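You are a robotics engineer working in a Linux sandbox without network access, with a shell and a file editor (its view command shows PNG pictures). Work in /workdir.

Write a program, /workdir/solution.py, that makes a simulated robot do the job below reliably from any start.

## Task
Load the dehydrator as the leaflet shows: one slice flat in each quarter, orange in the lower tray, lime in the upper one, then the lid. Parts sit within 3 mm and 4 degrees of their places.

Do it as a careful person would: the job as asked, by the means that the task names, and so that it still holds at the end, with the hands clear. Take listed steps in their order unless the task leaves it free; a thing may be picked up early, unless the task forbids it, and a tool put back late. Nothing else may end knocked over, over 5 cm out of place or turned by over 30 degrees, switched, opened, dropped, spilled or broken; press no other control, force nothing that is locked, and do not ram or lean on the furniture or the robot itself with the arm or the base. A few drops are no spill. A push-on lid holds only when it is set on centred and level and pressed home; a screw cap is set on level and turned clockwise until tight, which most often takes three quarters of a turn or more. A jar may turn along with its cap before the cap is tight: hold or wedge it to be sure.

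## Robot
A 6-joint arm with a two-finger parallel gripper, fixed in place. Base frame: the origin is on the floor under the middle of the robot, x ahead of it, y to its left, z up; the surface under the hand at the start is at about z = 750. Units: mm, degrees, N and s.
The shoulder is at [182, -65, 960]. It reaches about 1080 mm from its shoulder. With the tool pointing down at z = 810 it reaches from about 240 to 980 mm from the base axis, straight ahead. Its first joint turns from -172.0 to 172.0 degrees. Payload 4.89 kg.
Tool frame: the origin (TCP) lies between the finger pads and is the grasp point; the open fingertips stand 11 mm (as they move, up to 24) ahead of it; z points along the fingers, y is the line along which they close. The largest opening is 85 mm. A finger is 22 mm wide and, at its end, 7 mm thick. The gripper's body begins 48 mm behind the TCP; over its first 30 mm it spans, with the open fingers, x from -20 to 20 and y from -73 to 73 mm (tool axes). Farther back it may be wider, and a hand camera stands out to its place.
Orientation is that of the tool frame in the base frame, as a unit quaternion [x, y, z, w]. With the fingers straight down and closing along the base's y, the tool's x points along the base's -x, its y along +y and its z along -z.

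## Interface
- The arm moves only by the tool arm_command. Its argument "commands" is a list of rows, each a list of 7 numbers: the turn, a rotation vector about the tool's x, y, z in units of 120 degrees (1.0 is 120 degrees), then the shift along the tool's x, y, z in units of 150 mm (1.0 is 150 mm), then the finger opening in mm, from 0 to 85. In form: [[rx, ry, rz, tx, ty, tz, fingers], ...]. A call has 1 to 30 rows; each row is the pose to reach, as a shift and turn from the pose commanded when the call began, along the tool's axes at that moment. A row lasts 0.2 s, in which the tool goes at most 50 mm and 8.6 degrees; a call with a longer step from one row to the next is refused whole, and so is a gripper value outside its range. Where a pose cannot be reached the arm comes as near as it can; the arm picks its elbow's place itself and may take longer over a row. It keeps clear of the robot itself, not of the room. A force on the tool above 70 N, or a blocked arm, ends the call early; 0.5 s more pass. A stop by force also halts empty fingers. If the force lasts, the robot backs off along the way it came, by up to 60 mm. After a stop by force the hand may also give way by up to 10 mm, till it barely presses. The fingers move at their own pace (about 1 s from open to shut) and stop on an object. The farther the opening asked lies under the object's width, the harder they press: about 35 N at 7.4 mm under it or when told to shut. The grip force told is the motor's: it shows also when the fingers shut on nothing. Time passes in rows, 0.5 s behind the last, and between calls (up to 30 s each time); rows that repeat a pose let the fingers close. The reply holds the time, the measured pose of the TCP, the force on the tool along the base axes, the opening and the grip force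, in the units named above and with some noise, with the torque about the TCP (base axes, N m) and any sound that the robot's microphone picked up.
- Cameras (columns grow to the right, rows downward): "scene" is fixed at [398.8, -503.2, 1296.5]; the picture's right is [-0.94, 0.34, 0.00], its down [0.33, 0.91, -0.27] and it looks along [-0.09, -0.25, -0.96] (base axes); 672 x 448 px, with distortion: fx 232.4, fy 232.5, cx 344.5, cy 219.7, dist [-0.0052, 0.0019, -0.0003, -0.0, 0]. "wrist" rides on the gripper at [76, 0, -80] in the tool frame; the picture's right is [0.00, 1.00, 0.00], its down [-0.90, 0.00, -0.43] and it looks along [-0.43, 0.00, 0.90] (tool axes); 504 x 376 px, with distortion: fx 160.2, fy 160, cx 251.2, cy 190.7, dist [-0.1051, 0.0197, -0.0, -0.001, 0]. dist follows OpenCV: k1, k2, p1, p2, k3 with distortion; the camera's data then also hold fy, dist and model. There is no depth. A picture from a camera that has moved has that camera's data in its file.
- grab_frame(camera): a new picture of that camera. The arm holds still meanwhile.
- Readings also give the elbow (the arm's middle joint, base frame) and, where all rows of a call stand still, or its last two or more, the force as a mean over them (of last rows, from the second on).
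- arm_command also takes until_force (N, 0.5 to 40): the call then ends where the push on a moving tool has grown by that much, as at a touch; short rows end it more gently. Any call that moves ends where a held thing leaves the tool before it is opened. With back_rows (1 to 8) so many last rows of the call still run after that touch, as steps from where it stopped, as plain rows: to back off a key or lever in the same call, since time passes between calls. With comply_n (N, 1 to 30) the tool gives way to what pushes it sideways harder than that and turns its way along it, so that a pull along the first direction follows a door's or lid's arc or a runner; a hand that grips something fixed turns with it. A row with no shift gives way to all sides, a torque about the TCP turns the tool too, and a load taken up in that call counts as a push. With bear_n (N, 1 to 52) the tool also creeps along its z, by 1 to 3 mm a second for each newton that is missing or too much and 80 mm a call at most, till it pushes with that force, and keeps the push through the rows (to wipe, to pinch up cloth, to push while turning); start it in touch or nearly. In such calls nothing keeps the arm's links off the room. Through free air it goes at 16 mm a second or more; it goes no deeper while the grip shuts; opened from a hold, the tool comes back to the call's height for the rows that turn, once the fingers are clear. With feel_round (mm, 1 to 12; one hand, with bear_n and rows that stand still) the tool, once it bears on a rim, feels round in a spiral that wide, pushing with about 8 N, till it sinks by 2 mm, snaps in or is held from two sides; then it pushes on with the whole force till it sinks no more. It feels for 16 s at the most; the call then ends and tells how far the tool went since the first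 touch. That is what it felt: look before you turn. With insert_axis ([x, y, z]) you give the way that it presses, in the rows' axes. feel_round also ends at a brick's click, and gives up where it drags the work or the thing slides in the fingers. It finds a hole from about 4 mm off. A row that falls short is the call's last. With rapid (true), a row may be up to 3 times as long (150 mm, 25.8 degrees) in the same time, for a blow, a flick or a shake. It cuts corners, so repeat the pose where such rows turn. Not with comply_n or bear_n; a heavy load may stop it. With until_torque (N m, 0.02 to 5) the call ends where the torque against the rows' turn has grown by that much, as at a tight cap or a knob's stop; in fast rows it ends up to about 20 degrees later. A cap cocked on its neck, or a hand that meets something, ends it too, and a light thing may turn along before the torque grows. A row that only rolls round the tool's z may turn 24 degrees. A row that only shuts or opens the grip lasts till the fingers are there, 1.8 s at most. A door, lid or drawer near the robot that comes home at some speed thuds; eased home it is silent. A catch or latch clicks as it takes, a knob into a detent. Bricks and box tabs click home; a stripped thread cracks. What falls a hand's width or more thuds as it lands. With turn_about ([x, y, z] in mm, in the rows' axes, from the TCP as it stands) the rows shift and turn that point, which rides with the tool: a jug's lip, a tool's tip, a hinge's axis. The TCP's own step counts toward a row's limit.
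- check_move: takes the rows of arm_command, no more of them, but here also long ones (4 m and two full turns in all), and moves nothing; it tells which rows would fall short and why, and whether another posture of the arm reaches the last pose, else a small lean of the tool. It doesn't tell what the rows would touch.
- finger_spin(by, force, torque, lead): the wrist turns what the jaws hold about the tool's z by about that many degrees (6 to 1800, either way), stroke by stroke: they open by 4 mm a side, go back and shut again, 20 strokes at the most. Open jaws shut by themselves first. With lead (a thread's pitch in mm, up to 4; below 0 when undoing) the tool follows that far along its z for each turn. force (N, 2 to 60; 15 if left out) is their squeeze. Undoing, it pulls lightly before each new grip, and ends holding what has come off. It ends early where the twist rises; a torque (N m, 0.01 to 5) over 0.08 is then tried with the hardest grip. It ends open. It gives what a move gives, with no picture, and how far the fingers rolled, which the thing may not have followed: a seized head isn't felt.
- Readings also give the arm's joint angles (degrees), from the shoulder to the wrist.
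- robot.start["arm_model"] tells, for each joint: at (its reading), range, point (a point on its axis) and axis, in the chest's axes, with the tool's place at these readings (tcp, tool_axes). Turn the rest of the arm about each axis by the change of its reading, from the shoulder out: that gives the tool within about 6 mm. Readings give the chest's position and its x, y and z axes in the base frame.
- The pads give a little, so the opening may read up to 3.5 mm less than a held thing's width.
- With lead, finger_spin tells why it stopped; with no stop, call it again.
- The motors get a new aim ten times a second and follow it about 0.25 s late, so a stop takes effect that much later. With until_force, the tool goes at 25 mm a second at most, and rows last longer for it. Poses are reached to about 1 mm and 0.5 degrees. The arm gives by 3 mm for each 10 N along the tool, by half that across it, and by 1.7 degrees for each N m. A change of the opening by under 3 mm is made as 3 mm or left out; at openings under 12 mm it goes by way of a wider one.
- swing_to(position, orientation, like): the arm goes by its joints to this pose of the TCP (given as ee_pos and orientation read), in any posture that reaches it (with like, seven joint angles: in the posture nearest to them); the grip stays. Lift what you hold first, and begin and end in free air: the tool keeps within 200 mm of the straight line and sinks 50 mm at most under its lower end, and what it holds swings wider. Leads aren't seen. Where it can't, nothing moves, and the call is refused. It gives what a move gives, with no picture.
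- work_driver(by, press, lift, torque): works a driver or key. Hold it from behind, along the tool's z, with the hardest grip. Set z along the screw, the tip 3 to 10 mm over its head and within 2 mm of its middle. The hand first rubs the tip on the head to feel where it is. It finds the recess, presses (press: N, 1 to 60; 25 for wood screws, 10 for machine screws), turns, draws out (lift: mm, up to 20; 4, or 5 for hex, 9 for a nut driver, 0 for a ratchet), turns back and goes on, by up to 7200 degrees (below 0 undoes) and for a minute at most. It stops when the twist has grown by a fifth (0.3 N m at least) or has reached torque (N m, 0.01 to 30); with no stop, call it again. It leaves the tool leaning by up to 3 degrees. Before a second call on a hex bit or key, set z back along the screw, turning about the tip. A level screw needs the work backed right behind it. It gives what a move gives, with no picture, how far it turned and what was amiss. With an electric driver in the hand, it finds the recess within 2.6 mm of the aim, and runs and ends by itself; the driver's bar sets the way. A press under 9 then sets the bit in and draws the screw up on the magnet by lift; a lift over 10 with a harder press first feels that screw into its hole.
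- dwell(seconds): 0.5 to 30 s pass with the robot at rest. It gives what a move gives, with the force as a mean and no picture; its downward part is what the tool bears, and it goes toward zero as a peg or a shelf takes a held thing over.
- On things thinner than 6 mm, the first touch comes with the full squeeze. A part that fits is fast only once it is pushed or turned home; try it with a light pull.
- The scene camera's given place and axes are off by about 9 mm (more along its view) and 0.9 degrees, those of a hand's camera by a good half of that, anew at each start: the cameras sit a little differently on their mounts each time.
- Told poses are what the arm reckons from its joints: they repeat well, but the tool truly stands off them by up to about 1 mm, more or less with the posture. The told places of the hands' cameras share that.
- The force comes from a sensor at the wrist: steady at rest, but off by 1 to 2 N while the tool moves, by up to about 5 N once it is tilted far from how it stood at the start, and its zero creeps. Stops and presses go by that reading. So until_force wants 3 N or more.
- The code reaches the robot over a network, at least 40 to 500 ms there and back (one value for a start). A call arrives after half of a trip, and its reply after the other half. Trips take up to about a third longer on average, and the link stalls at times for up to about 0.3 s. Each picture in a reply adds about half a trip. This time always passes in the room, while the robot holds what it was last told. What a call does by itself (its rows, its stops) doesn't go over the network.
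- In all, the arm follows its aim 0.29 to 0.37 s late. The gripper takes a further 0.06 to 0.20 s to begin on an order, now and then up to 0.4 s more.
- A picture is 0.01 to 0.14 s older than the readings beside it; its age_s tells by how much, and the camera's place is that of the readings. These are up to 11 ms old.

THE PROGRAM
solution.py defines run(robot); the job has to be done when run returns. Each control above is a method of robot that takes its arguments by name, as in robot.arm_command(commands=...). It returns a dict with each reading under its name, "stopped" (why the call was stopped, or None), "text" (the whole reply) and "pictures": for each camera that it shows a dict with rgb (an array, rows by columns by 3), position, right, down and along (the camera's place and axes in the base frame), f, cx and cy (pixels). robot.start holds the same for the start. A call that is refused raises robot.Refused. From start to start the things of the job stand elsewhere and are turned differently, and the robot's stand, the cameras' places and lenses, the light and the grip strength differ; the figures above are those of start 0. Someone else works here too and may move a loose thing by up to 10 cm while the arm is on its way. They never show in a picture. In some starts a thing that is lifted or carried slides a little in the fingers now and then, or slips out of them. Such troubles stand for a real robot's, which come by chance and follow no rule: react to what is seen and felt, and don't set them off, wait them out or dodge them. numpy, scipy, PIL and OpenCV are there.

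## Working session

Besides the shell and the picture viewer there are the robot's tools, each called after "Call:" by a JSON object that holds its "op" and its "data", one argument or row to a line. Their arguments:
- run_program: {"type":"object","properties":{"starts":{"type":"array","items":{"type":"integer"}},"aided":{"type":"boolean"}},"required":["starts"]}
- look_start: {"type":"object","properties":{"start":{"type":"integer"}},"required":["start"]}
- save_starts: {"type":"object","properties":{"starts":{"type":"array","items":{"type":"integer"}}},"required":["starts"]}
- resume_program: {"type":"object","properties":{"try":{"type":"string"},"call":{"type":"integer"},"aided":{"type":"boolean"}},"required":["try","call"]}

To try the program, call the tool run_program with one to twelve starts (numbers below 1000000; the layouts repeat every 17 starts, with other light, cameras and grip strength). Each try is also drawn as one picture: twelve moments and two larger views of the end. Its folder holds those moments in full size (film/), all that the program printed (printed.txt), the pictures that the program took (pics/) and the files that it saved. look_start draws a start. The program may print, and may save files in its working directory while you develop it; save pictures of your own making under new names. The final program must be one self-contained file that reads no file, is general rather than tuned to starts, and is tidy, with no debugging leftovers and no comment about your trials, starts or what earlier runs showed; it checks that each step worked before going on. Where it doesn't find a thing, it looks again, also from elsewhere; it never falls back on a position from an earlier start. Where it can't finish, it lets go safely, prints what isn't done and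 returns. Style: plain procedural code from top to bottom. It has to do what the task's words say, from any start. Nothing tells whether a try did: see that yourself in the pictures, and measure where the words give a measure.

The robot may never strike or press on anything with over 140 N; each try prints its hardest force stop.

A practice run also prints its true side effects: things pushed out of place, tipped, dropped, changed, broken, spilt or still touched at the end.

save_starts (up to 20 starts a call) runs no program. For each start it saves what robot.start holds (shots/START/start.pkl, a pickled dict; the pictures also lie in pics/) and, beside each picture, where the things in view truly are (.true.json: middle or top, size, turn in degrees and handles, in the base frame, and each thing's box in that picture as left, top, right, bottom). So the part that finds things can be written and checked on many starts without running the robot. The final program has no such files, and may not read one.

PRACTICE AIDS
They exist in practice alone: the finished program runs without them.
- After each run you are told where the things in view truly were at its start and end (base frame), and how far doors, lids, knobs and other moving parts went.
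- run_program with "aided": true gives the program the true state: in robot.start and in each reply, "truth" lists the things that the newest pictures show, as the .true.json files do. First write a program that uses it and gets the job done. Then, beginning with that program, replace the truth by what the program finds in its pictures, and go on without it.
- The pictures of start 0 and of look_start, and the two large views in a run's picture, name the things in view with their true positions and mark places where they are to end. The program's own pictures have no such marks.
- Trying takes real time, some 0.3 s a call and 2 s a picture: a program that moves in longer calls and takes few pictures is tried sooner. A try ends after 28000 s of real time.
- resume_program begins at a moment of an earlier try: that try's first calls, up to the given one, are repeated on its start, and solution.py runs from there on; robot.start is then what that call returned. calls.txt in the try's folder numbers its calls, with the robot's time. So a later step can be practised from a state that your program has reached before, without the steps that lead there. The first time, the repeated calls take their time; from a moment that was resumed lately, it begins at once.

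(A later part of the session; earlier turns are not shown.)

Call:
{"op": "run_program", "data": {
  "starts": [58,59,60,61,62,63],
  "aided": true
}}

```text
start 58: the program ran to its end; ended at 841 s after 465 calls; force stops 0; side effects: none; picture: runs/024_start58/film.png
truly, at the start (base frame, mm): dehydrator base middle [328.0, -768.0, 781.0], turned -175.0 degrees; drying tray middle [563.0, -767.0, 765.0], turned -179.0 degrees; orange slice middle [597.0, -591.0, 767.0], turned -175.0 degrees; orange slice middle [532.0, -597.0, 767.0], turned -135.0 degrees; orange slice middle [467.0, -602.0, 767.0], turned -95.0 degrees; orange slice middle [402.0, -608.0, 767.0], turned -55.0 degrees; drying tray middle [95.0, -777.0, 765.0], turned -171.0 degrees; lime slice middle [303.0, -622.0, 767.0], turned 168.0 degrees; lime slice middle [240.0, -608.0, 767.0], turned -152.0 degrees; lime slice middle [177.0, -594.0, 767.0], turned -112.0 degrees; lime slice middle [113.0, -580.0, 767.0], turned -72.0 degrees; dehydrator lid middle [-131.0, -715.0, 765.0], turned 61.0 degrees; draining rack middle [208.0, -601.0, 757.0], turned 168.0 degrees
truly, at the end (base frame, mm): dehydrator base middle [328.0, -768.0, 781.0], turned -175.0 degrees; drying tray middle [327.0, -769.0, 822.0], turned -175.0 degrees; orange slice middle [372.0, -805.0, 817.0], turned 141.0 degrees; orange slice middle [364.0, -723.0, 817.0], turned -170.0 degrees; orange slice middle [290.0, -813.0, 817.0], turned -136.0 degrees; orange slice middle [283.0, -730.0, 817.0], turned -26.0 degrees; drying tray middle [327.0, -769.0, 847.0], turned -175.0 degrees; lime slice middle [365.0, -725.0, 842.0], turned 167.0 degrees; lime slice middle [219.0, -681.0, 772.0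], turned 168.0 degrees; lime slice middle [290.0, -814.0, 842.0], turned -139.0 degrees; lime slice middle [372.0, -807.0, 842.0], turned -98.0 degrees; dehydrator lid middle [-131.0, -715.0, 765.0], turned 61.0 degrees; leaflet middle [243.0, -989.0, 883.0], turned -180.0 degrees; draining rack middle [208.0, -601.0, 757.0], turned 168.0 degrees; draining rack middle [499.0, -600.0, 757.0], turned -175.0 degrees
At the lower tray: the tray is no longer where it was.
At the orange slices: the orange was dropped on purpose.
At the orange slices: the fingers met something on their way to the orange.
At the orange slices: the fingers met something on their way to the orange.
At the orange slices: the orange was dropped on purpose.
At the orange slices: the orange was dropped on purpose.
At the orange slices: the arm was stopped: stopped in row 2: the held thing left the tool; the commanded pose is now the measured one.
While setting it back, the orange slipped out of the fingers.
At the lime slices: the lime was dropped on purpose.
At the lime slices: no lime was found.
At the lime slices: no lime was found.
At the lime slices: no lime was found.
At the lime slices: no lime was found.
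At the lime slices: no lime was found.
At the lime slices: no lime was found.
At the lime slices: no lime was found.
Not done: the lime slices, the lid

start 59: the program ran to its end; ended at 654 s after 373 calls; force stops 0; side effects: none; picture: runs/024_start59/film.png
truly, at the start (base frame, mm): dehydrator base middle [445.0, -731.0, 781.0], turned 174.0 degrees; drying tray middle [707.0, -710.0, 765.0], turned 95.0 degrees; orange slice middle [703.0, -558.0, 767.0], turned 179.0 degrees; orange slice middle [638.0, -557.0, 767.0], turned -141.0 degrees; orange slice middle [573.0, -556.0, 767.0], turned -101.0 degrees; orange slice middle [508.0, -554.0, 767.0], turned -61.0 degrees; drying tray middle [199.0, -708.0, 765.0], turned 10.0 degrees; lime slice middle [361.0, -563.0, 767.0], turned 179.0 degrees; lime slice middle [296.0, -562.0, 767.0], turned -141.0 degrees; lime slice middle [231.0, -560.0, 767.0], turned -101.0 degrees; lime slice middle [166.0, -559.0, 767.0], turned -61.0 degrees; dehydrator lid middle [-39.0, -682.0, 765.0], turned -158.0 degrees; draining rack middle [263.0, -561.0, 757.0], turned 179.0 degrees
truly, at the end (base frame, mm): dehydrator base middle [499.0, -718.0, 781.0], turned 173.0 degrees; drying tray middle [499.0, -720.0, 822.0], turned 83.0 degrees; drying tray middle [499.0, -719.0, 847.0], turned -7.0 degrees; dehydrator lid middle [499.0, -719.0, 872.0], turned 173.0 degrees; draining rack middle [605.0, -556.0, 757.0], turned 179.0 degrees; leaflet middle [420.0, -941.0, 883.0], turned 180.0 degrees; draining rack middle [263.0, -561.0, 757.0], turned 179.0 degrees
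At finding the base: the base was not seen from all sides.
At the orange slices: the orange was dropped on purpose.
At the lime slices: the lime was dropped on purpose.
At the lime slices: the lime was dropped on purpose.
At the lime slices: the lime was dropped on purpose.
The dehydrator is loaded.

start 60: the program ran to its end; ended at 480 s after 344 calls; force stops 0; side effects: none; picture: runs/024_start60/film.png
truly, at the start (base frame, mm): dehydrator base middle [432.0, -725.0, 781.0], turned -178.0 degrees; drying tray middle [640.0, -731.0, 765.0], turned -83.0 degrees; orange slice middle [715.0, -582.0, 767.0], turned 171.0 degrees; orange slice middle [650.0, -572.0, 767.0], turned -149.0 degrees; orange slice middle [586.0, -562.0, 767.0], turned -109.0 degrees; orange slice middle [522.0, -552.0, 767.0], turned -69.0 degrees; drying tray middle [218.0, -720.0, 765.0], turned -167.0 degrees; lime slice middle [377.0, -575.0, 767.0], turned 175.0 degrees; lime slice middle [312.0, -569.0, 767.0], turned -145.0 degrees; lime slice middle [247.0, -564.0, 767.0], turned -105.0 degrees; lime slice middle [182.0, -558.0, 767.0], turned -65.0 degrees; dehydrator lid middle [-28.0, -675.0, 765.0], turned 140.0 degrees; draining rack middle [279.0, -567.0, 757.0], turned 175.0 degrees
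truly, at the end (base frame, mm): dehydrator lid middle [431.0, -726.0, 872.0], turned -178.0 degrees; leaflet middle [420.0, -941.0, 883.0], turned 180.0 degrees; draining rack middle [279.0, -567.0, 757.0], turned 175.0 degrees; draining rack middle [618.0, -567.0, 757.0], turned 171.0 degrees
At the orange slices: the orange was dropped on purpose.
At the orange slices: the orange was dropped on purpose.
At the orange slices: the orange was dropped on purpose.
At the lime slices: the lime was dropped on purpose.
The dehydrator is loaded.

start 61: the program ran to its end; ended at 460 s after 339 calls; force stops 0; side effects: none; picture: runs/024_start61/film.png
truly, at the start (base frame, mm): dehydrator base middle [469.0, -780.0, 781.0], turned -179.0 degrees; drying tray middle [705.0, -789.0, 765.0], turned -177.0 degrees; orange slice middle [724.0, -630.0, 767.0], turned 169.0 degrees; orange slice middle [661.0, -618.0, 767.0], turned -151.0 degrees; orange slice middle [597.0, -606.0, 767.0], turned -111.0 degrees; orange slice middle [533.0, -594.0, 767.0], turned -71.0 degrees; drying tray middle [265.0, -764.0, 765.0], turned 177.0 degrees; lime slice middle [411.0, -628.0, 767.0], turned 175.0 degrees; lime slice middle [346.0, -622.0, 767.0], turned -145.0 degrees; lime slice middle [282.0, -616.0, 767.0], turned -105.0 degrees; lime slice middle [217.0, -611.0, 767.0], turned -65.0 degrees; dehydrator lid middle [38.0, -708.0, 765.0], turned -43.0 degrees
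truly, at the end (base frame, mm): dehydrator base middle [474.0, -788.0, 781.0], turned 174.0 degrees; drying tray middle [473.0, -790.0, 822.0], turned 174.0 degrees; orange slice middle [428.0, -827.0, 817.0], turned -162.0 degrees; orange slice middle [437.0, -745.0, 817.0], turned 134.0 degrees; orange slice middle [508.0, -836.0, 817.0], turned 158.0 degrees; orange slice middle [517.0, -756.0, 817.0], turned -113.0 degrees; drying tray middle [481.0, -783.0, 852.0], turned 167.0 degrees; lime slice middle [411.0, -628.0, 767.0], turned 175.0 degrees; lime slice middle [346.0, -622.0, 767.0], turned -145.0 degrees; lime slice middle [438.0, -740.0, 847.0], turned 164.0 degrees; lime slice middle [509.0, -844.0, 846.0], turned -122.0 degrees; dehydrator lid middle [38.0, -708.0, 765.0], turned -43.0 degrees; draining rack middle [314.0, -619.0, 757.0], turned 175.0 degrees; leaflet middle [469.0, -992.0, 883.0], turned 179.0 degrees; draining rack middle [629.0, -612.0, 757.0], turned 169.0 degrees
At the orange slices: the orange was dropped on purpose.
At the orange slices: the orange was dropped on purpose.
At the lime slices: the lime was dropped on purpose.
At the lime slices: the lime slipped out of the fingers.
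At the lime slices: the dehydrator was not found again.
At the lime slices: the dehydrator was not found again.
At the lime slices: the dehydrator was not found again.
At the lime slices: the dehydrator was not found again.
At the lime slices: the dehydrator was not found again.
At the lime slices: the dehydrator was not found again.
Not done: the lime slices, the lid

start 62: the program ran to its end; ended at 480 s after 331 calls; force stops 0; side effects: none; picture: runs/024_start62/film.png
truly, at the start (base frame, mm): dehydrator base middle [361.0, -721.0, 781.0], turned 176.0 degrees; drying tray middle [580.0, -721.0, 765.0], turned 167.0 degrees; orange slice middle [597.0, -575.0, 767.0], turned 167.0 degrees; orange slice middle [533.0, -559.0, 767.0], turned -153.0 degrees; orange slice middle [470.0, -544.0, 767.0], turned -113.0 degrees; orange slice middle [407.0, -529.0, 767.0], turned -73.0 degrees; drying tray middle [175.0, -720.0, 765.0], turned 180.0 degrees; lime slice middle [277.0, -542.0, 767.0], turned -175.0 degrees; lime slice middle [213.0, -547.0, 767.0], turned -135.0 degrees; lime slice middle [148.0, -553.0, 767.0], turned -95.0 degrees; lime slice middle [83.0, -559.0, 767.0], turned -55.0 degrees; dehydrator lid middle [-21.0, -745.0, 765.0], turned 101.0 degrees; draining rack middle [180.0, -550.0, 757.0], turned -175.0 degrees
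truly, at the end (base frame, mm): dehydrator base middle [361.0, -721.0, 781.0], turned 176.0 degrees; drying tray middle [361.0, -723.0, 822.0], turned 176.0 degrees; drying tray middle [362.0, -723.0, 847.0], turned 176.0 degrees; dehydrator lid middle [361.0, -723.0, 872.0], turned 86.0 degrees; leaflet middle [389.0, -939.0, 883.0], turned 179.0 degrees; draining rack middle [180.0, -550.0, 757.0], turned -175.0 degrees; draining rack middle [502.0, -552.0, 757.0], turned 167.0 degrees
At the orange slices: the orange was dropped on purpose.
At the lime slices: the lime was dropped on purpose.
At the lime slices: the lime was dropped on purpose.
The dehydrator is loaded.

start 63: the program ran to its end; ended at 758 s after 446 calls; force stops 0; side effects: none; picture: runs/024_start63/film.png
truly, at the start (base frame, mm): dehydrator base middle [423.0, -761.0, 781.0], turned -180.0 degrees; drying tray middle [613.0, -783.0, 765.0], turned 178.0 degrees; orange slice middle [680.0, -614.0, 767.0], turned 179.0 degrees; orange slice middle [615.0, -612.0, 767.0], turned -141.0 degrees; orange slice middle [550.0, -611.0, 767.0], turned -101.0 degrees; orange slice middle [485.0, -609.0, 767.0], turned -61.0 degrees; drying tray middle [194.0, -736.0, 765.0], turned 172.0 degrees; lime slice middle [387.0, -578.0, 767.0], turned 178.0 degrees; lime slice middle [322.0, -576.0, 767.0], turned -142.0 degrees; lime slice middle [257.0, -574.0, 767.0], turned -102.0 degrees; lime slice middle [192.0, -571.0, 767.0], turned -62.0 degrees; dehydrator lid middle [-23.0, -901.0, 765.0], turned 26.0 degrees; draining rack middle [290.0, -575.0, 757.0], turned 178.0 degrees; draining rack middle [583.0, -611.0, 757.0], turned 179.0 degrees
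truly, at the end (base frame, mm): dehydrator base middle [423.0, -761.0, 781.0], turned -180.0 degrees; drying tray middle [423.0, -763.0, 822.0], turned -180.0 degrees; drying tray middle [423.0, -763.0, 847.0], turned -180.0 degrees; dehydrator lid middle [423.0, -763.0, 872.0], turned 90.0 degrees; leaflet middle [489.0, -992.0, 883.0], turned -178.0 degrees; draining rack middle [290.0, -575.0, 757.0], turned 178.0 degrees; draining rack middle [583.0, -612.0, 757.0], turned 178.0 degrees
At the lower tray: the tray slipped out of the fingers.
At the lower tray: the tray slipped out of the fingers.
At the orange slices: the orange slipped out of the fingers.
At the orange slices: the orange was dropped on purpose.
At the orange slices: the orange was dropped on purpose.
At the orange slices: the orange was dropped on purpose.
At the orange slices: the orange was dropped on purpose.
At the orange slices: no orange was found.
At the orange slices: no orange was found.
The dehydrator is loaded.
```

```bash
cd /workdir/dev; ls; cat lg.sh tr.sh build.sh
```

```text
build.sh
cal1.npy
common.py
core.py
dims.py
dr.sh
e1.py
e2.py
e3.py
e4.py
ev.py
ev2.py
geo.py
lg.sh
p1_see.py
p2_fit.py
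p3_arm.py
p4_job.py
sheet.py
t_col.py
t_col2.py
t_col3.py
t_cov.py
t_err.py
t_fit.py
t_hand.py
t_hover.py
t_hover2.py
t_hub.py
t_inhand.py
t_mast.py
t_mc.py
t_mem.py
t_mesh.py
t_ortho.py
t_place.py
t_plan.py
t_plan2.py
t_plan3.py
t_rack.py
t_rel.py
t_rel2.py
t_rel3.py
t_scan.py
t_tilt.py
tail_dev.py
tail_drop.py
tr.sh
v.py
verify.py
#!/bin/bash
# lg.sh RUN FROM TO [width]  : log lines between calls FROM..TO without moves
awk -v a=$2 -v b=$3 '{n=substr($1,2)+0; if(n>=a&&n<=b)print}' /workdir/runs/$1/log.txt | grep -v "${SKIP:- move | set_fingers | take_view | find }" -E | sed -E 's/np.float64\(([0-9]+)[.0-9]*\)/\1/g; s/ y-?0.0 t0.0//g; s/([0-9]\.[0-9])[0-9]{3,}/\1/g' | cut -c1-${4:-230}
#!/bin/bash
# lines before each step-level trouble
grep -vE " move | set_fingers | find | follow_stack | check_stack |take_view" /workdir/runs/$1/log.txt | sed -E 's/np.float64\(([0-9]+)[.0-9]*\)/\1/g; s/ y-?0.[01] t0.[01]//g; s/([0-9]\.[0-9])[0-9]{3,}/\1/g; s/ \[base.*//' | grep -E -m ${2:-2} -B${3:-7} "(add_part|fill_tray|calibrate) \[.*TROUBLE" | cut -c1-${4:-200}
#!/bin/bash
cd /workdir/dev
cat p1_see.py p2_fit.py p3_arm.py p4_job.py > core.py
if [ "$1" = final ]; then cp core.py ../solution.py
elif [ "$1" = drop ]; then (cat core.py tail_dev.py; echo "$2"; cat tail_drop.py) > ../solution.py
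else cat core.py tail_dev.py > ../solution.py; fi
python3 -m py_compile ../solution.py && wc -l core.py
```

```bash
cd /workdir/dev; cat p3_arm.py p4_job.py
```

```text
# ---------------------------------------------------------------- the arm

def note(job, reply):
    """Take over the readings of a reply."""
    job.hand = np.eye(4)
    job.hand[:3, :3] = Rotation.from_quat(reply["orientation"]).as_matrix()
    job.hand[:3, 3] = reply["ee_pos"]
    job.width, job.squeeze = reply["gripper_width"], reply["grip_force"]


def arm_sizes(start):
    """The lengths that decide what the arm reaches, from its model."""
    model = start["arm_model"]
    points, axes = np.array(model["point"]), np.array(model["axis"])
    upper, fore = (np.linalg.norm(np.cross(points[j] - points[i], axes[1])) for i, j in ((1, 3), (3, 4)))
    return SimpleNamespace(shoulder=points[0] + start["chest position"], upper=upper, fore=fore,
                           sideways=(points[6] - points[0]) @ axes[1],
                           wrist=(points[5] - points[6]) @ axes[5],
                           tool=(model["tcp"] - points[5]) @ axes[6])


def posture(job, T):
    """For a tool pose: the arm's spare reach (mm), and the angles of its first, second and last joints."""
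    arm = job.arm
    centre = T[:3, 3] - arm.tool * T[:3, 2] - arm.shoulder
    swing = np.arctan2(centre[1], centre[0]) - np.arcsin(min(1.0, arm.sideways / np.hypot(*centre[:2])))
    hinge = np.cross([-np.sin(swing), np.cos(swing), 0], T[:3, 2])
    hinge /= np.linalg.norm(hinge) + 1e-9
    wrist = centre + arm.wrist * hinge
    out = wrist @ [np.cos(swing), np.sin(swing), 0]
    span = np.hypot(out, wrist[2])
    bend = np.arccos(np.clip((arm.upper ** 2 + span ** 2 - arm.fore ** 2) / (2 * arm.upper * span), -1, 1))
    return SimpleNamespace(spare=arm.upper + arm.fore - span, swing=np.degrees(swing),
                           pitch=np.degrees(np.arctan2(out, wrist[2]) - bend),
                           roll=np.degrees(np.arctan2(-hinge @ T[:3, 1], hinge @ T[:3, 0])))


def leeway(job, T):
    """About how far (mm) a tool pose is from the end of the reach, of the wrist's roll, and from the robot's mast."""
    arm = posture(job, T)
    mast = -105.5 - 0.42 * max(0.0, arm.pitch - 21)
    return min(arm.spare - 9, 165 - abs(arm.roll), 7 * (arm.swing - mast))


def reachable(job, T):
    return leeway(job, T) > 0


def twist(job, A, B):
    """The turn about the vertical from tool pose A to B that keeps the last joint in its range."""
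    a, b = posture(job, A), posture(job, B)
    return (b.swing - a.swing + 180) % 360 - 180 - (b.roll - a.roll)


def pointing_down(yaw, lean=0.0):
    """The tool with its camera towards yaw, and its fingers leaning that way by lean."""
    return level(0, 0, 0, yaw) @ pose(turn=(180, 0, 0)) @ pose(turn=(0, lean, 0))


def shifted(T, position):
    return pose(position - T[:3, 3]) @ T


def path(job, A, B, step):
    """Tool poses on the straight line from A to B, at most step mm and 8 degrees apart."""
    turn = twist(job, A, B)
    rest = turn_between(A, level(0, 0, 0, -turn) @ B)
    shift = B[:3, 3] - A[:3, 3]
    count = int(max(np.linalg.norm(shift) / step, (abs(turn) + np.linalg.norm(rest)) / 8)) + 1
    return [shifted(level(0, 0, 0, turn * share) @ A @ pose(turn=rest * share), A[:3, 3] + shift * share)
            for share in np.arange(1, count + 1) / count]


def holds(job):
    """Whether the fingers have the held thing between them. The squeeze may take a moment to build up."""
    if job.squeeze < 1.5:
        note(job, job.robot.dwell(seconds=0.6))
    return job.squeeze > 1.2 and abs(job.width - GRIP_WIDTH[job.held.kind]) < 5


def move(job, goal, step=45.0, feel=None):
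    """Move the tool straight to a pose. With feel (N) it stops at a touch, and tells whether it did."""
    for _ in range(6):
        poses = path(job, job.hand, goal, step)
        rows = [[*turn_between(job.hand, T) / 120, *(T[:3, 3] - job.hand[:3, 3]) @ job.hand[:3, :3] / 150, job.opening]
                for T in poses[:21]]
        reply = job.robot.arm_command(commands=np.array(rows).tolist(), **({"until_force": feel} if feel else {}))
        note(job, reply)
        if job.held and not holds(job):
            raise Trouble(f"the {job.held.kind} slipped out of the fingers")
        if reply["stopped"] and feel:
            return True
        if reply["stopped"]:
            raise Trouble(f"the arm was stopped: {reply['stopped']}")
        if len(rows) == len(poses) and np.linalg.norm(goal[:3, 3] - job.hand[:3, 3]) < 4:
            return False
    raise Trouble("the arm did not reach its aim")


def set_fingers(job, opening):
    job.opening = float(opening)
    note(job, job.robot.arm_command(commands=[[0.0] * 6 + [job.opening]] * 2))


def safe_height(job):
    """Everything on the worktop lies well below this."""
    return max([job.table + HEIGHT["base"]]
               + [propped(thing.kind, thing.pose[2, 3], 1.4 * tilt_of(thing.pose)) + HEIGHT[thing.kind]
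                  for thing in job.stack + job.loose]) + 18


def lifted(job, T, load=None):
    """The tool pose above T at which the fingertips, and a thing held at load, are at a safe height."""
    lowest = apply(T, [[x, 0, 24] for x in (-11, 11)])[:, 2].min()
    if load:
        corners = HALF_SIZE[load.kind] * np.array([[x, y, 0] for x in (-1, 1) for y in (-1, 1)])
        lowest = min(lowest, apply(T @ load.pose, corners)[:, 2].min())
    return raised(T, max(0.0, safe_height(job) - lowest))


def travel(job, goal):
    """Go up, across and to a place above the goal, clear of the things and of the leaflet behind the base."""
    step = 25.0 if job.held else 45.0
    start, end = lifted(job, job.hand, job.held), lifted(job, goal, job.held)
    if start[2, 3] > job.hand[2, 3] + 5:
        move(job, start, step)
    stops = [start, end]
    for T in (start, end):
        behind = (T[:3, 3] - job.stack[0].pose[:3, 3]) @ job.inwards - 45 if job.stack else 0
        if behind > 10 and apart(start, end) > 200:
            stops.insert(-1, pose(-behind * job.inwards) @ T)
    front = np.r_[(job.middle[:3, 3] - 130 * job.inwards)[:2], max(start[2, 3], end[2, 3])]
    routes = [stops, [start, shifted(start, front), end], [start, shifted(end, front), end],
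              [start, shifted(start, front), shifted(end, front), end]]

    def ease(route):
        least = min(leeway(job, T) for A, B in zip(route, route[1:]) for T in path(job, A, B, 45))
        return min(least, leeway(job, start) - 1, -3)

    for T in max(routes, key=ease)[1:]:
        move(job, T, step)


def take_view(job):
    """A picture from the hand's camera, without the gripper in it."""
    view = make_view(job.robot.grab_frame(camera="wrist")["pictures"]["wrist"], job.mount)
    for half, outline in hand_pieces(job.width):
        hide(view, apply(job.hand, prism(half, outline)))
    return view


def look_down(job, T, distance, shift=(0, 0, 0), heading=None):
    """Take a picture with the camera this far above T and, as far as reach allows, towards heading."""
    heading = yaw_of(job.hand) if heading is None else heading
    options = []
    for lean in (0, 8, 16, 24, 32, 40, 48):
        for turn in range(-180, 180, 15):
            H = pointing_down(heading + turn, lean)
            ahead = 0.7 * distance * np.tan(np.radians(6 - lean)) * level(0, 0, 0, heading + turn)[:3, 0]
            H[:3, 3] = T[:3, 3] + [0, 0, distance] + shift + ahead - H[:3, :3] @ CAMERA_IN_TOOL
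            H = lifted(job, H)
            strays_out = apart(H, job.middle) > max(350.0, apart(T, job.middle)) and distance < 250
            if reachable(job, H) and not strays_out:
                options.append((lean + 0.3 * abs(turn), H))
    if not options:
        raise Trouble("a place that has to be looked at is out of reach")
    job.opening = 85.0
    travel(job, min(options, key=lambda option: option[0])[1])
    if job.width < 83:
        set_fingers(job, 85)
    return take_view(job)


# ---------------------------------------------------------------- choosing a grip

def blocks(thing):
    """A thing as upright blocks: pose, half sizes, corner radius and height."""
    T = thing.pose
    if thing.kind in SLICES:
        return [(T, (0, 0), HALF_SIZE[thing.kind], 6)]
    if thing.kind == "base":
        return [(T, (81, 81), 4, BASE_FLOOR + 2)]
    if thing.kind == "lid":
        return [(T, (80, 80), 0, 9), (T, (0, 0), 16, 30)]
    walls = [(T @ level(0, 0, 0, yaw) @ level(78.5, 0, 0), (1.5, 80), 0, 30) for yaw in (0, 90, 180, 270)]
    return walls + [(T, (0, 0), 15, HUB_TOP), (T, (77, 1.5), 0, 12), (T, (1.5, 77), 0, 12)]


def hand_points(opening):
    """Points on the hand, and the room that each should be given."""
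    camera = [CAMERA_IN_TOOL + [x, y, z] for x in (-22, 0, 22) for y in (-24, 0, 24) for z in (-30, 14)]
    body = [circles([42], z, 16)[0] - [back, 0, 0] for z in (-76, -95, -120, -150) for back in (0, 12)]
    pieces = hand_pieces(opening)
    pieces += [(10, [(y, -72), (y, -100)]) for y in (-68, 68)]
    points = np.vstack([prism(half, outline, 4) for half, outline in pieces] + [camera] + body)
    return points, np.clip(0.2 * (finger_reach(opening) - 25 - points[:, 2]), 0, 7)


def clearance(T, hand, obstacles):
    """The least room (mm) that the hand has when it comes down to T."""
    points, margins = apply(T, hand[0]), hand[1]
    least = 50.0
    for B, half, radius, top in obstacles:
        local = (points - B[:3, 3]) @ B[:3, :3]
        outside = abs(local[:, :2]) - half
        beside = np.linalg.norm(outside.clip(0), axis=1) + outside.max(1).clip(max=0) - radius
        least = min(least, np.maximum(beside - margins, 2 * (local[:, 2] - top - margins)).min())
    return least


def grip_on(kind, yaw, lean, slide):
    """The tool's pose in a thing's frame: on the hub above the ribs, on the knob, or on a slice's rind."""
    G = pointing_down(yaw, lean)
    corner = {"tray": 13.5, "lid": 11.0}.get(kind, -2.0)  # height of the fingertips' lowest corner
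    off_centre = np.clip(0.3 * lean + slide, -6, 6)
    tip = corner + (11 - off_centre * np.sign(lean)) * np.sin(np.radians(abs(lean)))
    G[:3, 3] = [0, 0, tip] - G[:3, :3] @ [-off_centre, 0, finger_reach(GRIP_WIDTH[kind])]
    return G


def grip_options(job, kind, T, style, opening, obstacles, yaws):
    """(cost, yaw, tool pose) of the grips that reach a thing at T and touch nothing else."""
    hand = hand_points(opening)
    near = [block for block in obstacles if apart(block[0], T) < 270]
    options = []
    for yaw in yaws:
        G = grip_on(kind, yaw, *style)
        H = T @ G
        load = SimpleNamespace(kind=kind, pose=np.linalg.inv(G))
        if reachable(job, H) and reachable(job, lifted(job, H, load)):
            room = clearance(H, hand, near)
            if room > 0.3:
                options.append((12 * max(0.0, 4 - room), yaw, H))
    return options


def obstacles_besides(job, thing):
    return [block for other in job.stack + job.loose if other is not thing for block in blocks(other)]


def place_for(job, kind, target, yaw, style, grip, obstacles):
    """(cost, tool pose) of the best way to set a thing, gripped from tool pose grip, down on its target."""
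    yaws = np.arange(0, 360, 15) if kind in SLICES else yaw + np.arange(0, 360, 90)
    options = grip_options(job, kind, target, style, release_opening(kind), obstacles, yaws)
    return min(((cost + 0.05 * abs(twist(job, grip, H)), H) for cost, _, H in options),
               key=lambda option: option[0], default=None)


def release_opening(kind):
    return GRIP_WIDTH[kind] + (4.5 if kind in SLICES else 12)


def awkwardness(job, thing, H):
    """What speaks against gripping a thing from tool pose H."""
    closing = H[:3, 1]
    cost = 0.03 * abs(twist(job, job.hand, H)) + 0.04 * abs(posture(job, H).roll - 100) + 60 * abs(closing[2])
    if thing.kind in job.rows and not on_stack(job, thing):
        # To miss the rack, the fingers close across it for a slice on it, and along it for a slice beside it.
        along = min(1.0, abs(closing @ job.rows[thing.kind]))
        on_rack = thing.pose[2, 3] > job.table + RACK_HEIGHT - 1
        cost += min(8.0, 20 * along) if on_rack else 60 * np.sqrt(1 - along ** 2)
    return cost + 30 * sum(apart(H, T) < 4 and abs(closing @ T[:3, 1]) > 0.95 for T in job.failed)


def plan(job, thing, target):
    """Choose how to grip a thing so that it can be taken from where it is and set down on its target."""
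    kind = thing.kind
    obstacles = obstacles_besides(job, thing)
    leans = (0, 6, 12, -8, 18, 24, -16, 30, 36, -24, 42, -32)
    slides = (0, -5, 5) if kind in SLICES and on_stack(job, thing) else (0,)
    best = None
    for style in ((lean, slide) for lean in leans for slide in slides):
        for spare in (12, 6) if kind in SLICES else (18,):
            toll = max(style[0], -1.5 * style[0]) + abs(style[1]) + (10 if spare == 6 else 0)
            if best and best.cost < toll:
                continue
            opening = GRIP_WIDTH[kind] + spare
            picks = [(cost + toll + awkwardness(job, thing, H), yaw, H) for cost, yaw, H
                     in grip_options(job, kind, thing.pose, style, opening, obstacles, range(0, 360, 5))]
            for cost, yaw, H in sorted(picks, key=lambda option: option[0])[:3 if kind in SLICES else 20]:
                place = place_for(job, kind, target, yaw, style, H, obstacles)
                if place and (not best or cost + place[0] < best.cost):
                    best = SimpleNamespace(cost=cost + place[0], pick=H, place=place[1], opening=opening)
    if not best:
        job.failed.append(thing.pose)
        raise Trouble(f"the fingers cannot get at the {kind}")
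    return best


# ---------------------------------------------------------------- looking round

def long_way(things):
    """The horizontal direction in which these things are spread out most."""
    places = np.array([thing.pose[:3, 3] * [1, 1, 0] for thing in things])
    return np.linalg.svd(places - places.mean(0))[2][0]


def in_range(job, T):
    return 300 < np.linalg.norm(T[:2, 3] - job.arm.shoulder[:2]) < 1120


def first_glance(job):
    """Find the work area in the first pictures. Its things stand in a row; inwards points across that row."""
    trays = []
    for view in map(make_view, job.robot.start["pictures"].values()):
        for x, y in ((x, y) for x in (-680, 0, 680) for y in (-680, 0, 680)):
            seen = glimpse(view, ("tray",), pose((x, y, 0)) @ job.hand, 345, job.table)
            trays += [tray for tray in seen if in_range(job, tray.pose)]
    trays.sort(key=lambda tray: -tray.quality)
    trays = trays[:1] + [tray for tray in trays if apart(tray.pose, trays[0].pose) > 120][:1]
    middle = np.mean([tray.pose[:2, 3] for tray in trays], 0) if trays else job.hand[:2, 3]
    outwards = np.r_[middle, 0] / np.linalg.norm(middle)
    across = np.cross(long_way(trays), [0, 0, 1]) if len(trays) > 1 else outwards
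    job.middle = level(*(middle if trays else 750 * outwards[:2]), job.table)
    job.inwards = across * np.sign(across @ outwards) if abs(across @ outwards) > 0.5 else outwards
< truncated lines 318-499 >
...n, distance, side in ((45, 150, 0), (0, 190, 90), (0, 190, -90), (-45, 270, 0), (-100, 130, 0),
                                 (-170, 190, 0)):
        shift = apply(level(0, 0, 0, facing_robot(job)), (0, side, 0))
        view = look_down(job, top_of("base", base.pose), distance, shift, facing_robot(job) + turn)
        found = spot(view, "base", base.pose, 25, base.pose[2, 3] + np.array([-5, 0, 5]), 1, rise=10, tilt=2)
        fits += found[:1]
        if found and table is None and turn <= -100:
            table = feel_table(job, found[0])
    if len(fits) < 5 or table is None:
        raise Trouble("the base was not seen from all sides")

    marks = [thing.marks[0] for thing in fits]
    frames = [level(*base.pose[:2, 3], table, yaw_of(base.pose) + quarter_turns(base.pose, thing.pose))
              for thing in fits]

    def errors(x):
        return [misfit(m, pose((x[6], x[7], 0)) @ frame @ level(0, 0, 0, x[8]), 0, m.view.told @ pose(x[:3], x[3:6]))
                for m, frame in zip(marks, frames)]

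    x = np.zeros(9)
    for _ in range(2):
        x = solve(lambda x: np.concatenate(errors(x)), [10, 10, 10, 1, 1, 1, 30, 30, 5], x)
    if max(np.median(abs(part)) for part in errors(x)) > 0.7:
        raise Trouble("the views of the base do not agree")
    job.mount, job.table = pose(x[:3], x[3:6]), table
    base.pose = level(*base.pose[:2, 3] + x[6:8], table, yaw_of(base.pose) + x[8])
    job.stack, job.loose, job.middle = [base], [], base.pose


def quarter_turns(A, B):
    """The multiple of 90 degrees that best turns A into B."""
    return 90 * np.round((yaw_of(B) - yaw_of(A)) / 90)


def upright_like(T, model):
    """T made level, at the height of model and turned like it but for less than 45 degrees."""
    return level(*T[:2, 3], model[2, 3], yaw_of(T) - quarter_turns(model, T))


# ---------------------------------------------------------------- the stack

def seat(job):
    """Where the next tray or the lid belongs: on the top part, and as near the base's axis as that allows."""
    base, top = job.stack[0].pose, job.stack[-1]
    share = min(1.0, max(0.5, PLAY / (apart(base, top.pose) + 1e-9)))
    x, y = share * base[:2, 3] + (1 - share) * top.pose[:2, 3]
    yaw = (yaw_of(base) + yaw_of(top.pose) - quarter_turns(base, top.pose)) / 2
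    return level(x, y, top.pose[2, 3] + HEIGHT[top.kind] - NESTING, yaw)


def lies_at(T, target, tolerance=2.5):
    turn = yaw_of(np.linalg.inv(target) @ upright_like(T, target))
    return apart(T, target) < tolerance and abs(turn) < 2 and tilt_of(T) < 1 and abs(T[2, 3] - target[2, 3]) < 3.2


def quarters(job):
    """The places of the slices in the top tray."""
    tray = job.stack[-1].pose
    floor = shifted(seat(job), np.r_[(tray[:2, 3] + job.stack[0].pose[:2, 3]) / 2, tray[2, 3] + TRAY_FLOOR])
    return [floor @ level(x, y, 0) for x in (-QUARTER, QUARTER) for y in (-QUARTER, QUARTER)]


def follow_stack(job, seen):
    """Take over where the top of the stack is seen to be. A tray may shift a little in the rim below."""
    top = job.stack[-1].pose
    seen = upright_like(seen, top)
    for thing in job.stack[-1:] if lies_at(seen, top) else job.stack:
        thing.pose = seen @ np.linalg.inv(top) @ thing.pose


def check_stack(job):
    """Look at the top of the stack, and follow it if it has been moved. Gives the view."""
    top = job.stack[-1]
    where = top.pose
    for turn, distance in ((0, 185), (0, 185), (40, 300), (0, 185), (-40, 330), (0, 185)):
        view = look_down(job, top_of(top.kind, where), distance, heading=yaw_of(job.hand) + turn)
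        found = [thing for thing in [fit([view], top.kind, where)] if thing.quality > 0.7]
        found = found or spot(view, top.kind, where, distance * 0.7, [top.pose[2, 3]])
        if found and apart(found[0].pose, where) < 30 and distance < 200:
            follow_stack(job, found[0].pose)
            return view
        where = found[0].pose if found else where
    raise Trouble("the dehydrator was not found again")


def check_slices(job, kind):
    """Look into the top tray. Gives the quarters that still lack a slice, and the slices that lie wrong."""
    view = check_stack(job)
    tray = job.stack[-1].pose
    places, hidden = quarters(job), covered(view, tray)
    perched = spot(view, kind, tray, 95, tray[2, 3] + np.array([HUB_TOP, HEIGHT["tray"]]), 6)
    placed, strays = [], [thing for thing in perched if thing.quality > 0.75 and perch(job, thing)]
    while len(hidden) >= 3:
        distances = np.linalg.norm(hidden[:, None] - hidden, axis=2)
        middle = hidden[distances[(distances < 16).sum(1).argmax()] < 24].mean(0)
        guess = SimpleNamespace(kind=kind, pose=level(*middle[:2], places[0][2, 3]))
        found = spot(view, kind, guess.pose, 15, [guess.pose[2, 3]], 1, rise=0.5, tilt=0.5)
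        tolerance = 2.6 if any(apart(guess.pose, T) < 15 for T in job.failed) else 1.9
        if found and any(apart(found[0].pose, T) < tolerance for T in places):
            placed.append(found[0])
        else:
            strays.append(found[0] if found else guess)
        hidden = hidden[np.linalg.norm(hidden - middle, axis=1) > 24]
    job.loose = [thing for thing in job.loose if not on_stack(job, thing)] + strays
    return [T for T in places if all(apart(T, thing.pose) > 5 for thing in placed)], strays


# ---------------------------------------------------------------- taking and setting down

def pick(job, thing, grip):
    """Take a thing with the planned grip, after a last look at it, and lift it a little."""
    kind, up = thing.kind, thing.pose[:3, 2]
    job.opening = grip.opening
    travel(job, pose(28 * up) @ grip.pick)
    if abs(job.width - grip.opening) > 1.5:
        set_fingers(job, grip.opening)
    move(job, pose(28 * up) @ grip.pick)
    if kind in SLICES and on_stack(job, thing):
        view_over_tray(job)  # the wall may hide the slice, so it is the tray that has to be in its place
    else:
        again = fit([take_view(job)], kind, thing.pose, rise=0.3, tilt=0.5)
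        if not is_there(again) or apart(again.pose, thing.pose) > 3:
            raise Trouble(f"the {kind} is no longer where it was")

    # The fingertips advance as they close, so feel first whether there is room for that.
    advance = finger_reach(GRIP_WIDTH[kind]) - finger_reach(job.width) + 0.9
    move(job, pose(-advance * up) @ grip.pick, 4.0, feel=4)
    short = (job.hand[:3, 3] - grip.pick[:3, 3]) @ up + advance
    if short > (8 if tilt_of(thing.pose) > 5 else 5):
        job.failed.append(grip.pick)
        raise Trouble(f"the fingers met something on their way to the {kind}")
    move(job, pose(max(0.0, short) * up) @ grip.pick)
    forget(job, thing)
    grasp(job, thing, job.hand)
    move(job, raised(job.hand, 12), 4.0)


def grasp(job, thing, origin):
    """Close the fingers on a thing, gently on a slice. In case of trouble it goes back to tool pose origin."""
    kind = thing.kind
    set_fingers(job, GRIP_WIDTH[kind] - 3 if kind in SLICES else 0)
    job.held = SimpleNamespace(kind=kind, pose=np.linalg.inv(job.hand) @ thing.pose, origin=origin)
    if not holds(job):
        job.failed.append(job.hand)
        raise Trouble(f"the fingers missed the {kind}")


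def see_in_hand(job, view):
    """Measure how the held thing sits in the fingers."""
    held = job.held
    guess = job.hand @ held.pose
    freedom = dict(rise=0.5, tilt=6) if held.kind in SLICES else dict(rise=5, tilt=5)
    thing = fit([view], held.kind, guess, **freedom)
    if thing.quality < 0.7:
        sags = (0,) if held.kind in SLICES else (0, 4)
        guesses = [T for sag in sags for _, T in scan(view, held.kind, raised(guess, -sag), 15, 1.0, 1)]
        fits = [fit([view], held.kind, T @ level(0, 0, 0, quarter_turns(T, guess)), **freedom) for T in guesses]
        thing = max(fits + [thing], key=lambda other: other.quality)
    if thing.quality < 0.5:
        raise Trouble(f"the {held.kind} is not seen in the fingers")
    held.pose = np.linalg.inv(job.hand) @ thing.pose


def hand_for(job, target, planned):
    """The tool pose, near the planned one, that puts the held thing on its target."""
    if job.held.kind in SLICES:
        return pose(target[:3, 3] + [0, 0, 3] - apply(planned @ job.held.pose, (0, 0, 3))) @ planned
    turn = quarter_turns(target, planned @ job.held.pose)
    return target @ level(0, 0, 0, turn) @ np.linalg.inv(job.held.pose)


def view_over_tray(job):
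    """A picture whose camera is placed by the top tray in it, so that slices are measured against that tray."""
    view, top = take_view(job), job.stack[-1].pose
    trays = [fit([view], "tray", top, rise=1.5)]
    if trays[0].quality < 0.7:
        trays += spot(view, "tray", top, 110, [top[2, 3]], 1, rise=1.5)
    tray = max(trays, key=lambda thing: thing.quality)
    if is_there(tray):
        if apart(tray.pose, top) > 4:
            raise Trouble("the dehydrator is no longer where it was")
        seen = tray.pose @ level(0, 0, 0, quarter_turns(tray.pose, top))
        view.camera = top @ np.linalg.inv(seen) @ view.camera
    return view


def put_slice(job, target, planned):
    """Set the held slice down, and shift it if it is seen to lie off its place."""
    held = job.held
    travel(job, hand_for(job, target, planned))
    see_in_hand(job, view_over_tray(job))
    H = hand_for(job, target, planned)
    move(job, raised(H, 30), 10.0)
    for last in (False, False, True):
        if not move(job, raised(H, -10), 3.0, feel=4) or job.hand[2, 3] > H[2, 3] + 8:
            raise Trouble(f"the {held.kind} did not come to rest at its place")
        release(job)
        thing = fit([view_over_tray(job)], held.kind, target, windows=(4.0, 2.0, 2.0))
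        if last or not is_there(thing) or apart(thing.pose, target) < 1.2:
            break
        grasp(job, thing, held.origin)
        H = raised(hand_for(job, target, job.hand), -1)
        move(job, raised(job.hand, 4), 4.0)
        move(job, raised(H, 5), 4.0)
    move(job, raised(job.hand, 28), 7.0)


def put_part(job, target, planned):
    """Lower the held tray or lid into the rim; where it lands on the rim, try a little to each side."""
    travel(job, hand_for(job, target, planned))
    for x, y in ((0, 0), (0, 1), (0, -1), (1, 0), (-1, 0), (1.5, 1.5), (-1.5, -1.5), (1.5, -1.5), (-1.5, 1.5)):
        see_in_hand(job, take_view(job))
        H = hand_for(job, target @ level(0.8 * x, 0.8 * y, 0), planned)
        move(job, raised(H, 10), 10.0)
        if not move(job, raised(H, -4), 1.5, feel=4):
            break
        if job.hand[2, 3] < H[2, 3] + 2.3:
            release(job)
            move(job, raised(job.hand, 28), 7.0)
            return
        move(job, raised(job.hand, 6), 3.0)
    raise Trouble(f"the {job.held.kind} did not come to rest in the rim")


def release(job):
    kind, job.held = job.held.kind, None
    set_fingers(job, release_opening(kind))


def let_go(job):
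    """After trouble: set back what is still held, and bring the open hand up."""
    held = job.held
    if held and holds(job):
        try:
            travel(job, held.origin)
            move(job, raised(held.origin, -10), 4.0, feel=4)
        except Trouble as trouble:
            print(f"While setting it back, {trouble}.")
    if held:
        where = (job.hand @ held.pose)[:2, 3]
        job.loose.append(SimpleNamespace(kind=held.kind, pose=level(*where, job.table), quality=1.0))
        release(job)
    move(job, lifted(job, job.hand), 15.0)


# ---------------------------------------------------------------- the job

def add_part(job, kind):
    """Put a tray or the lid on the stack, and see that it sits in the rim below."""
    oranges = [thing.pose[:3, 3] for thing in job.loose if thing.kind == "orange"] or [job.middle[:3, 3]]
    near_oranges = pose(np.median(oranges, 0))
    if not any(thing.kind == kind and on_stack(job, thing) for thing in job.loose):
        check_stack(job)
    thing = find(job, kind, lambda other: (not on_stack(job, other), apart(other.pose, near_oranges)))
    for tolerance in (1.3, 1.3, 1.8):
        if thing and not lies_at(thing.pose, seat(job), tolerance):
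            grip = plan(job, thing, seat(job))
            pick(job, thing, grip)
            put_part(job, seat(job), grip.place)
            thing = examine(job, SimpleNamespace(kind=kind, pose=seat(job)))
    if not thing or not lies_at(thing.pose, seat(job)):
        raise Trouble(f"the {kind} does not sit in the rim")
    forget(job, thing)
    thing.pose = upright_like(thing.pose, seat(job))
    job.stack.append(thing)


def fill_tray(job, kind):
    """Lay slices into the top tray until each quarter is seen to have one at its place."""
    for _ in range(9):
        free, strays = check_slices(job, kind)
        if not free:
            return
        if strays:
            thing = examine(job, strays[0])
            if not thing:
                raise Trouble("something in the tray could not be made out")
            target = min(free, key=lambda T: apart(T, thing.pose))
        else:
            thing = find(job, kind, lambda other: -apart(other.pose, job.stack[0].pose))
            target = max(free, key=lambda T: np.hypot(*T[:2, 3]))
        grip = plan(job, thing, target)
        pick(job, thing, grip)
        put_slice(job, target, grip.place)
    raise Trouble(f"the {kind} slices do not all lie at their places")


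def run(robot):
    job = SimpleNamespace(robot=robot, arm=arm_sizes(robot.start), opening=85.0, table=TABLE_GUESS,
                          mount=np.eye(4),  # correction of the hand camera's told pose
                          held=None,  # what the fingers hold, with its pose in the tool frame
                          stack=[],  # the base and the parts fitted on it
                          loose=[],  # the other things seen
                          rows={},  # the direction of each rack
                          failed=[])  # grips that did not work
    note(job, robot.start)
    first_glance(job)
    steps = [("finding the base", calibrate, ()),
             ("finding the parts", find_parts, ()),
             ("the lower tray", add_part, ("tray",)),
             ("the orange slices", fill_tray, ("orange",)),
             ("the upper tray", add_part, ("tray",)),
             ("the lime slices", fill_tray, ("lime",)),
             ("the lid", add_part, ("lid",))]
    for number, (name, step, arguments) in enumerate(steps):
        for _ in range(8):
            try:
                step(job, *arguments)
                break
            except (Trouble, robot.Refused) as trouble:
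                print(f"At {name}: {trouble}.")
                try:
                    let_go(job)
                except (Trouble, robot.Refused) as trouble:
                    print(f"While drawing back: {trouble}.")
        else:
            print("Not done:", ", ".join(name for name, _, _ in steps[number:]))
            return
    print("The dehydrator is loaded.")
```

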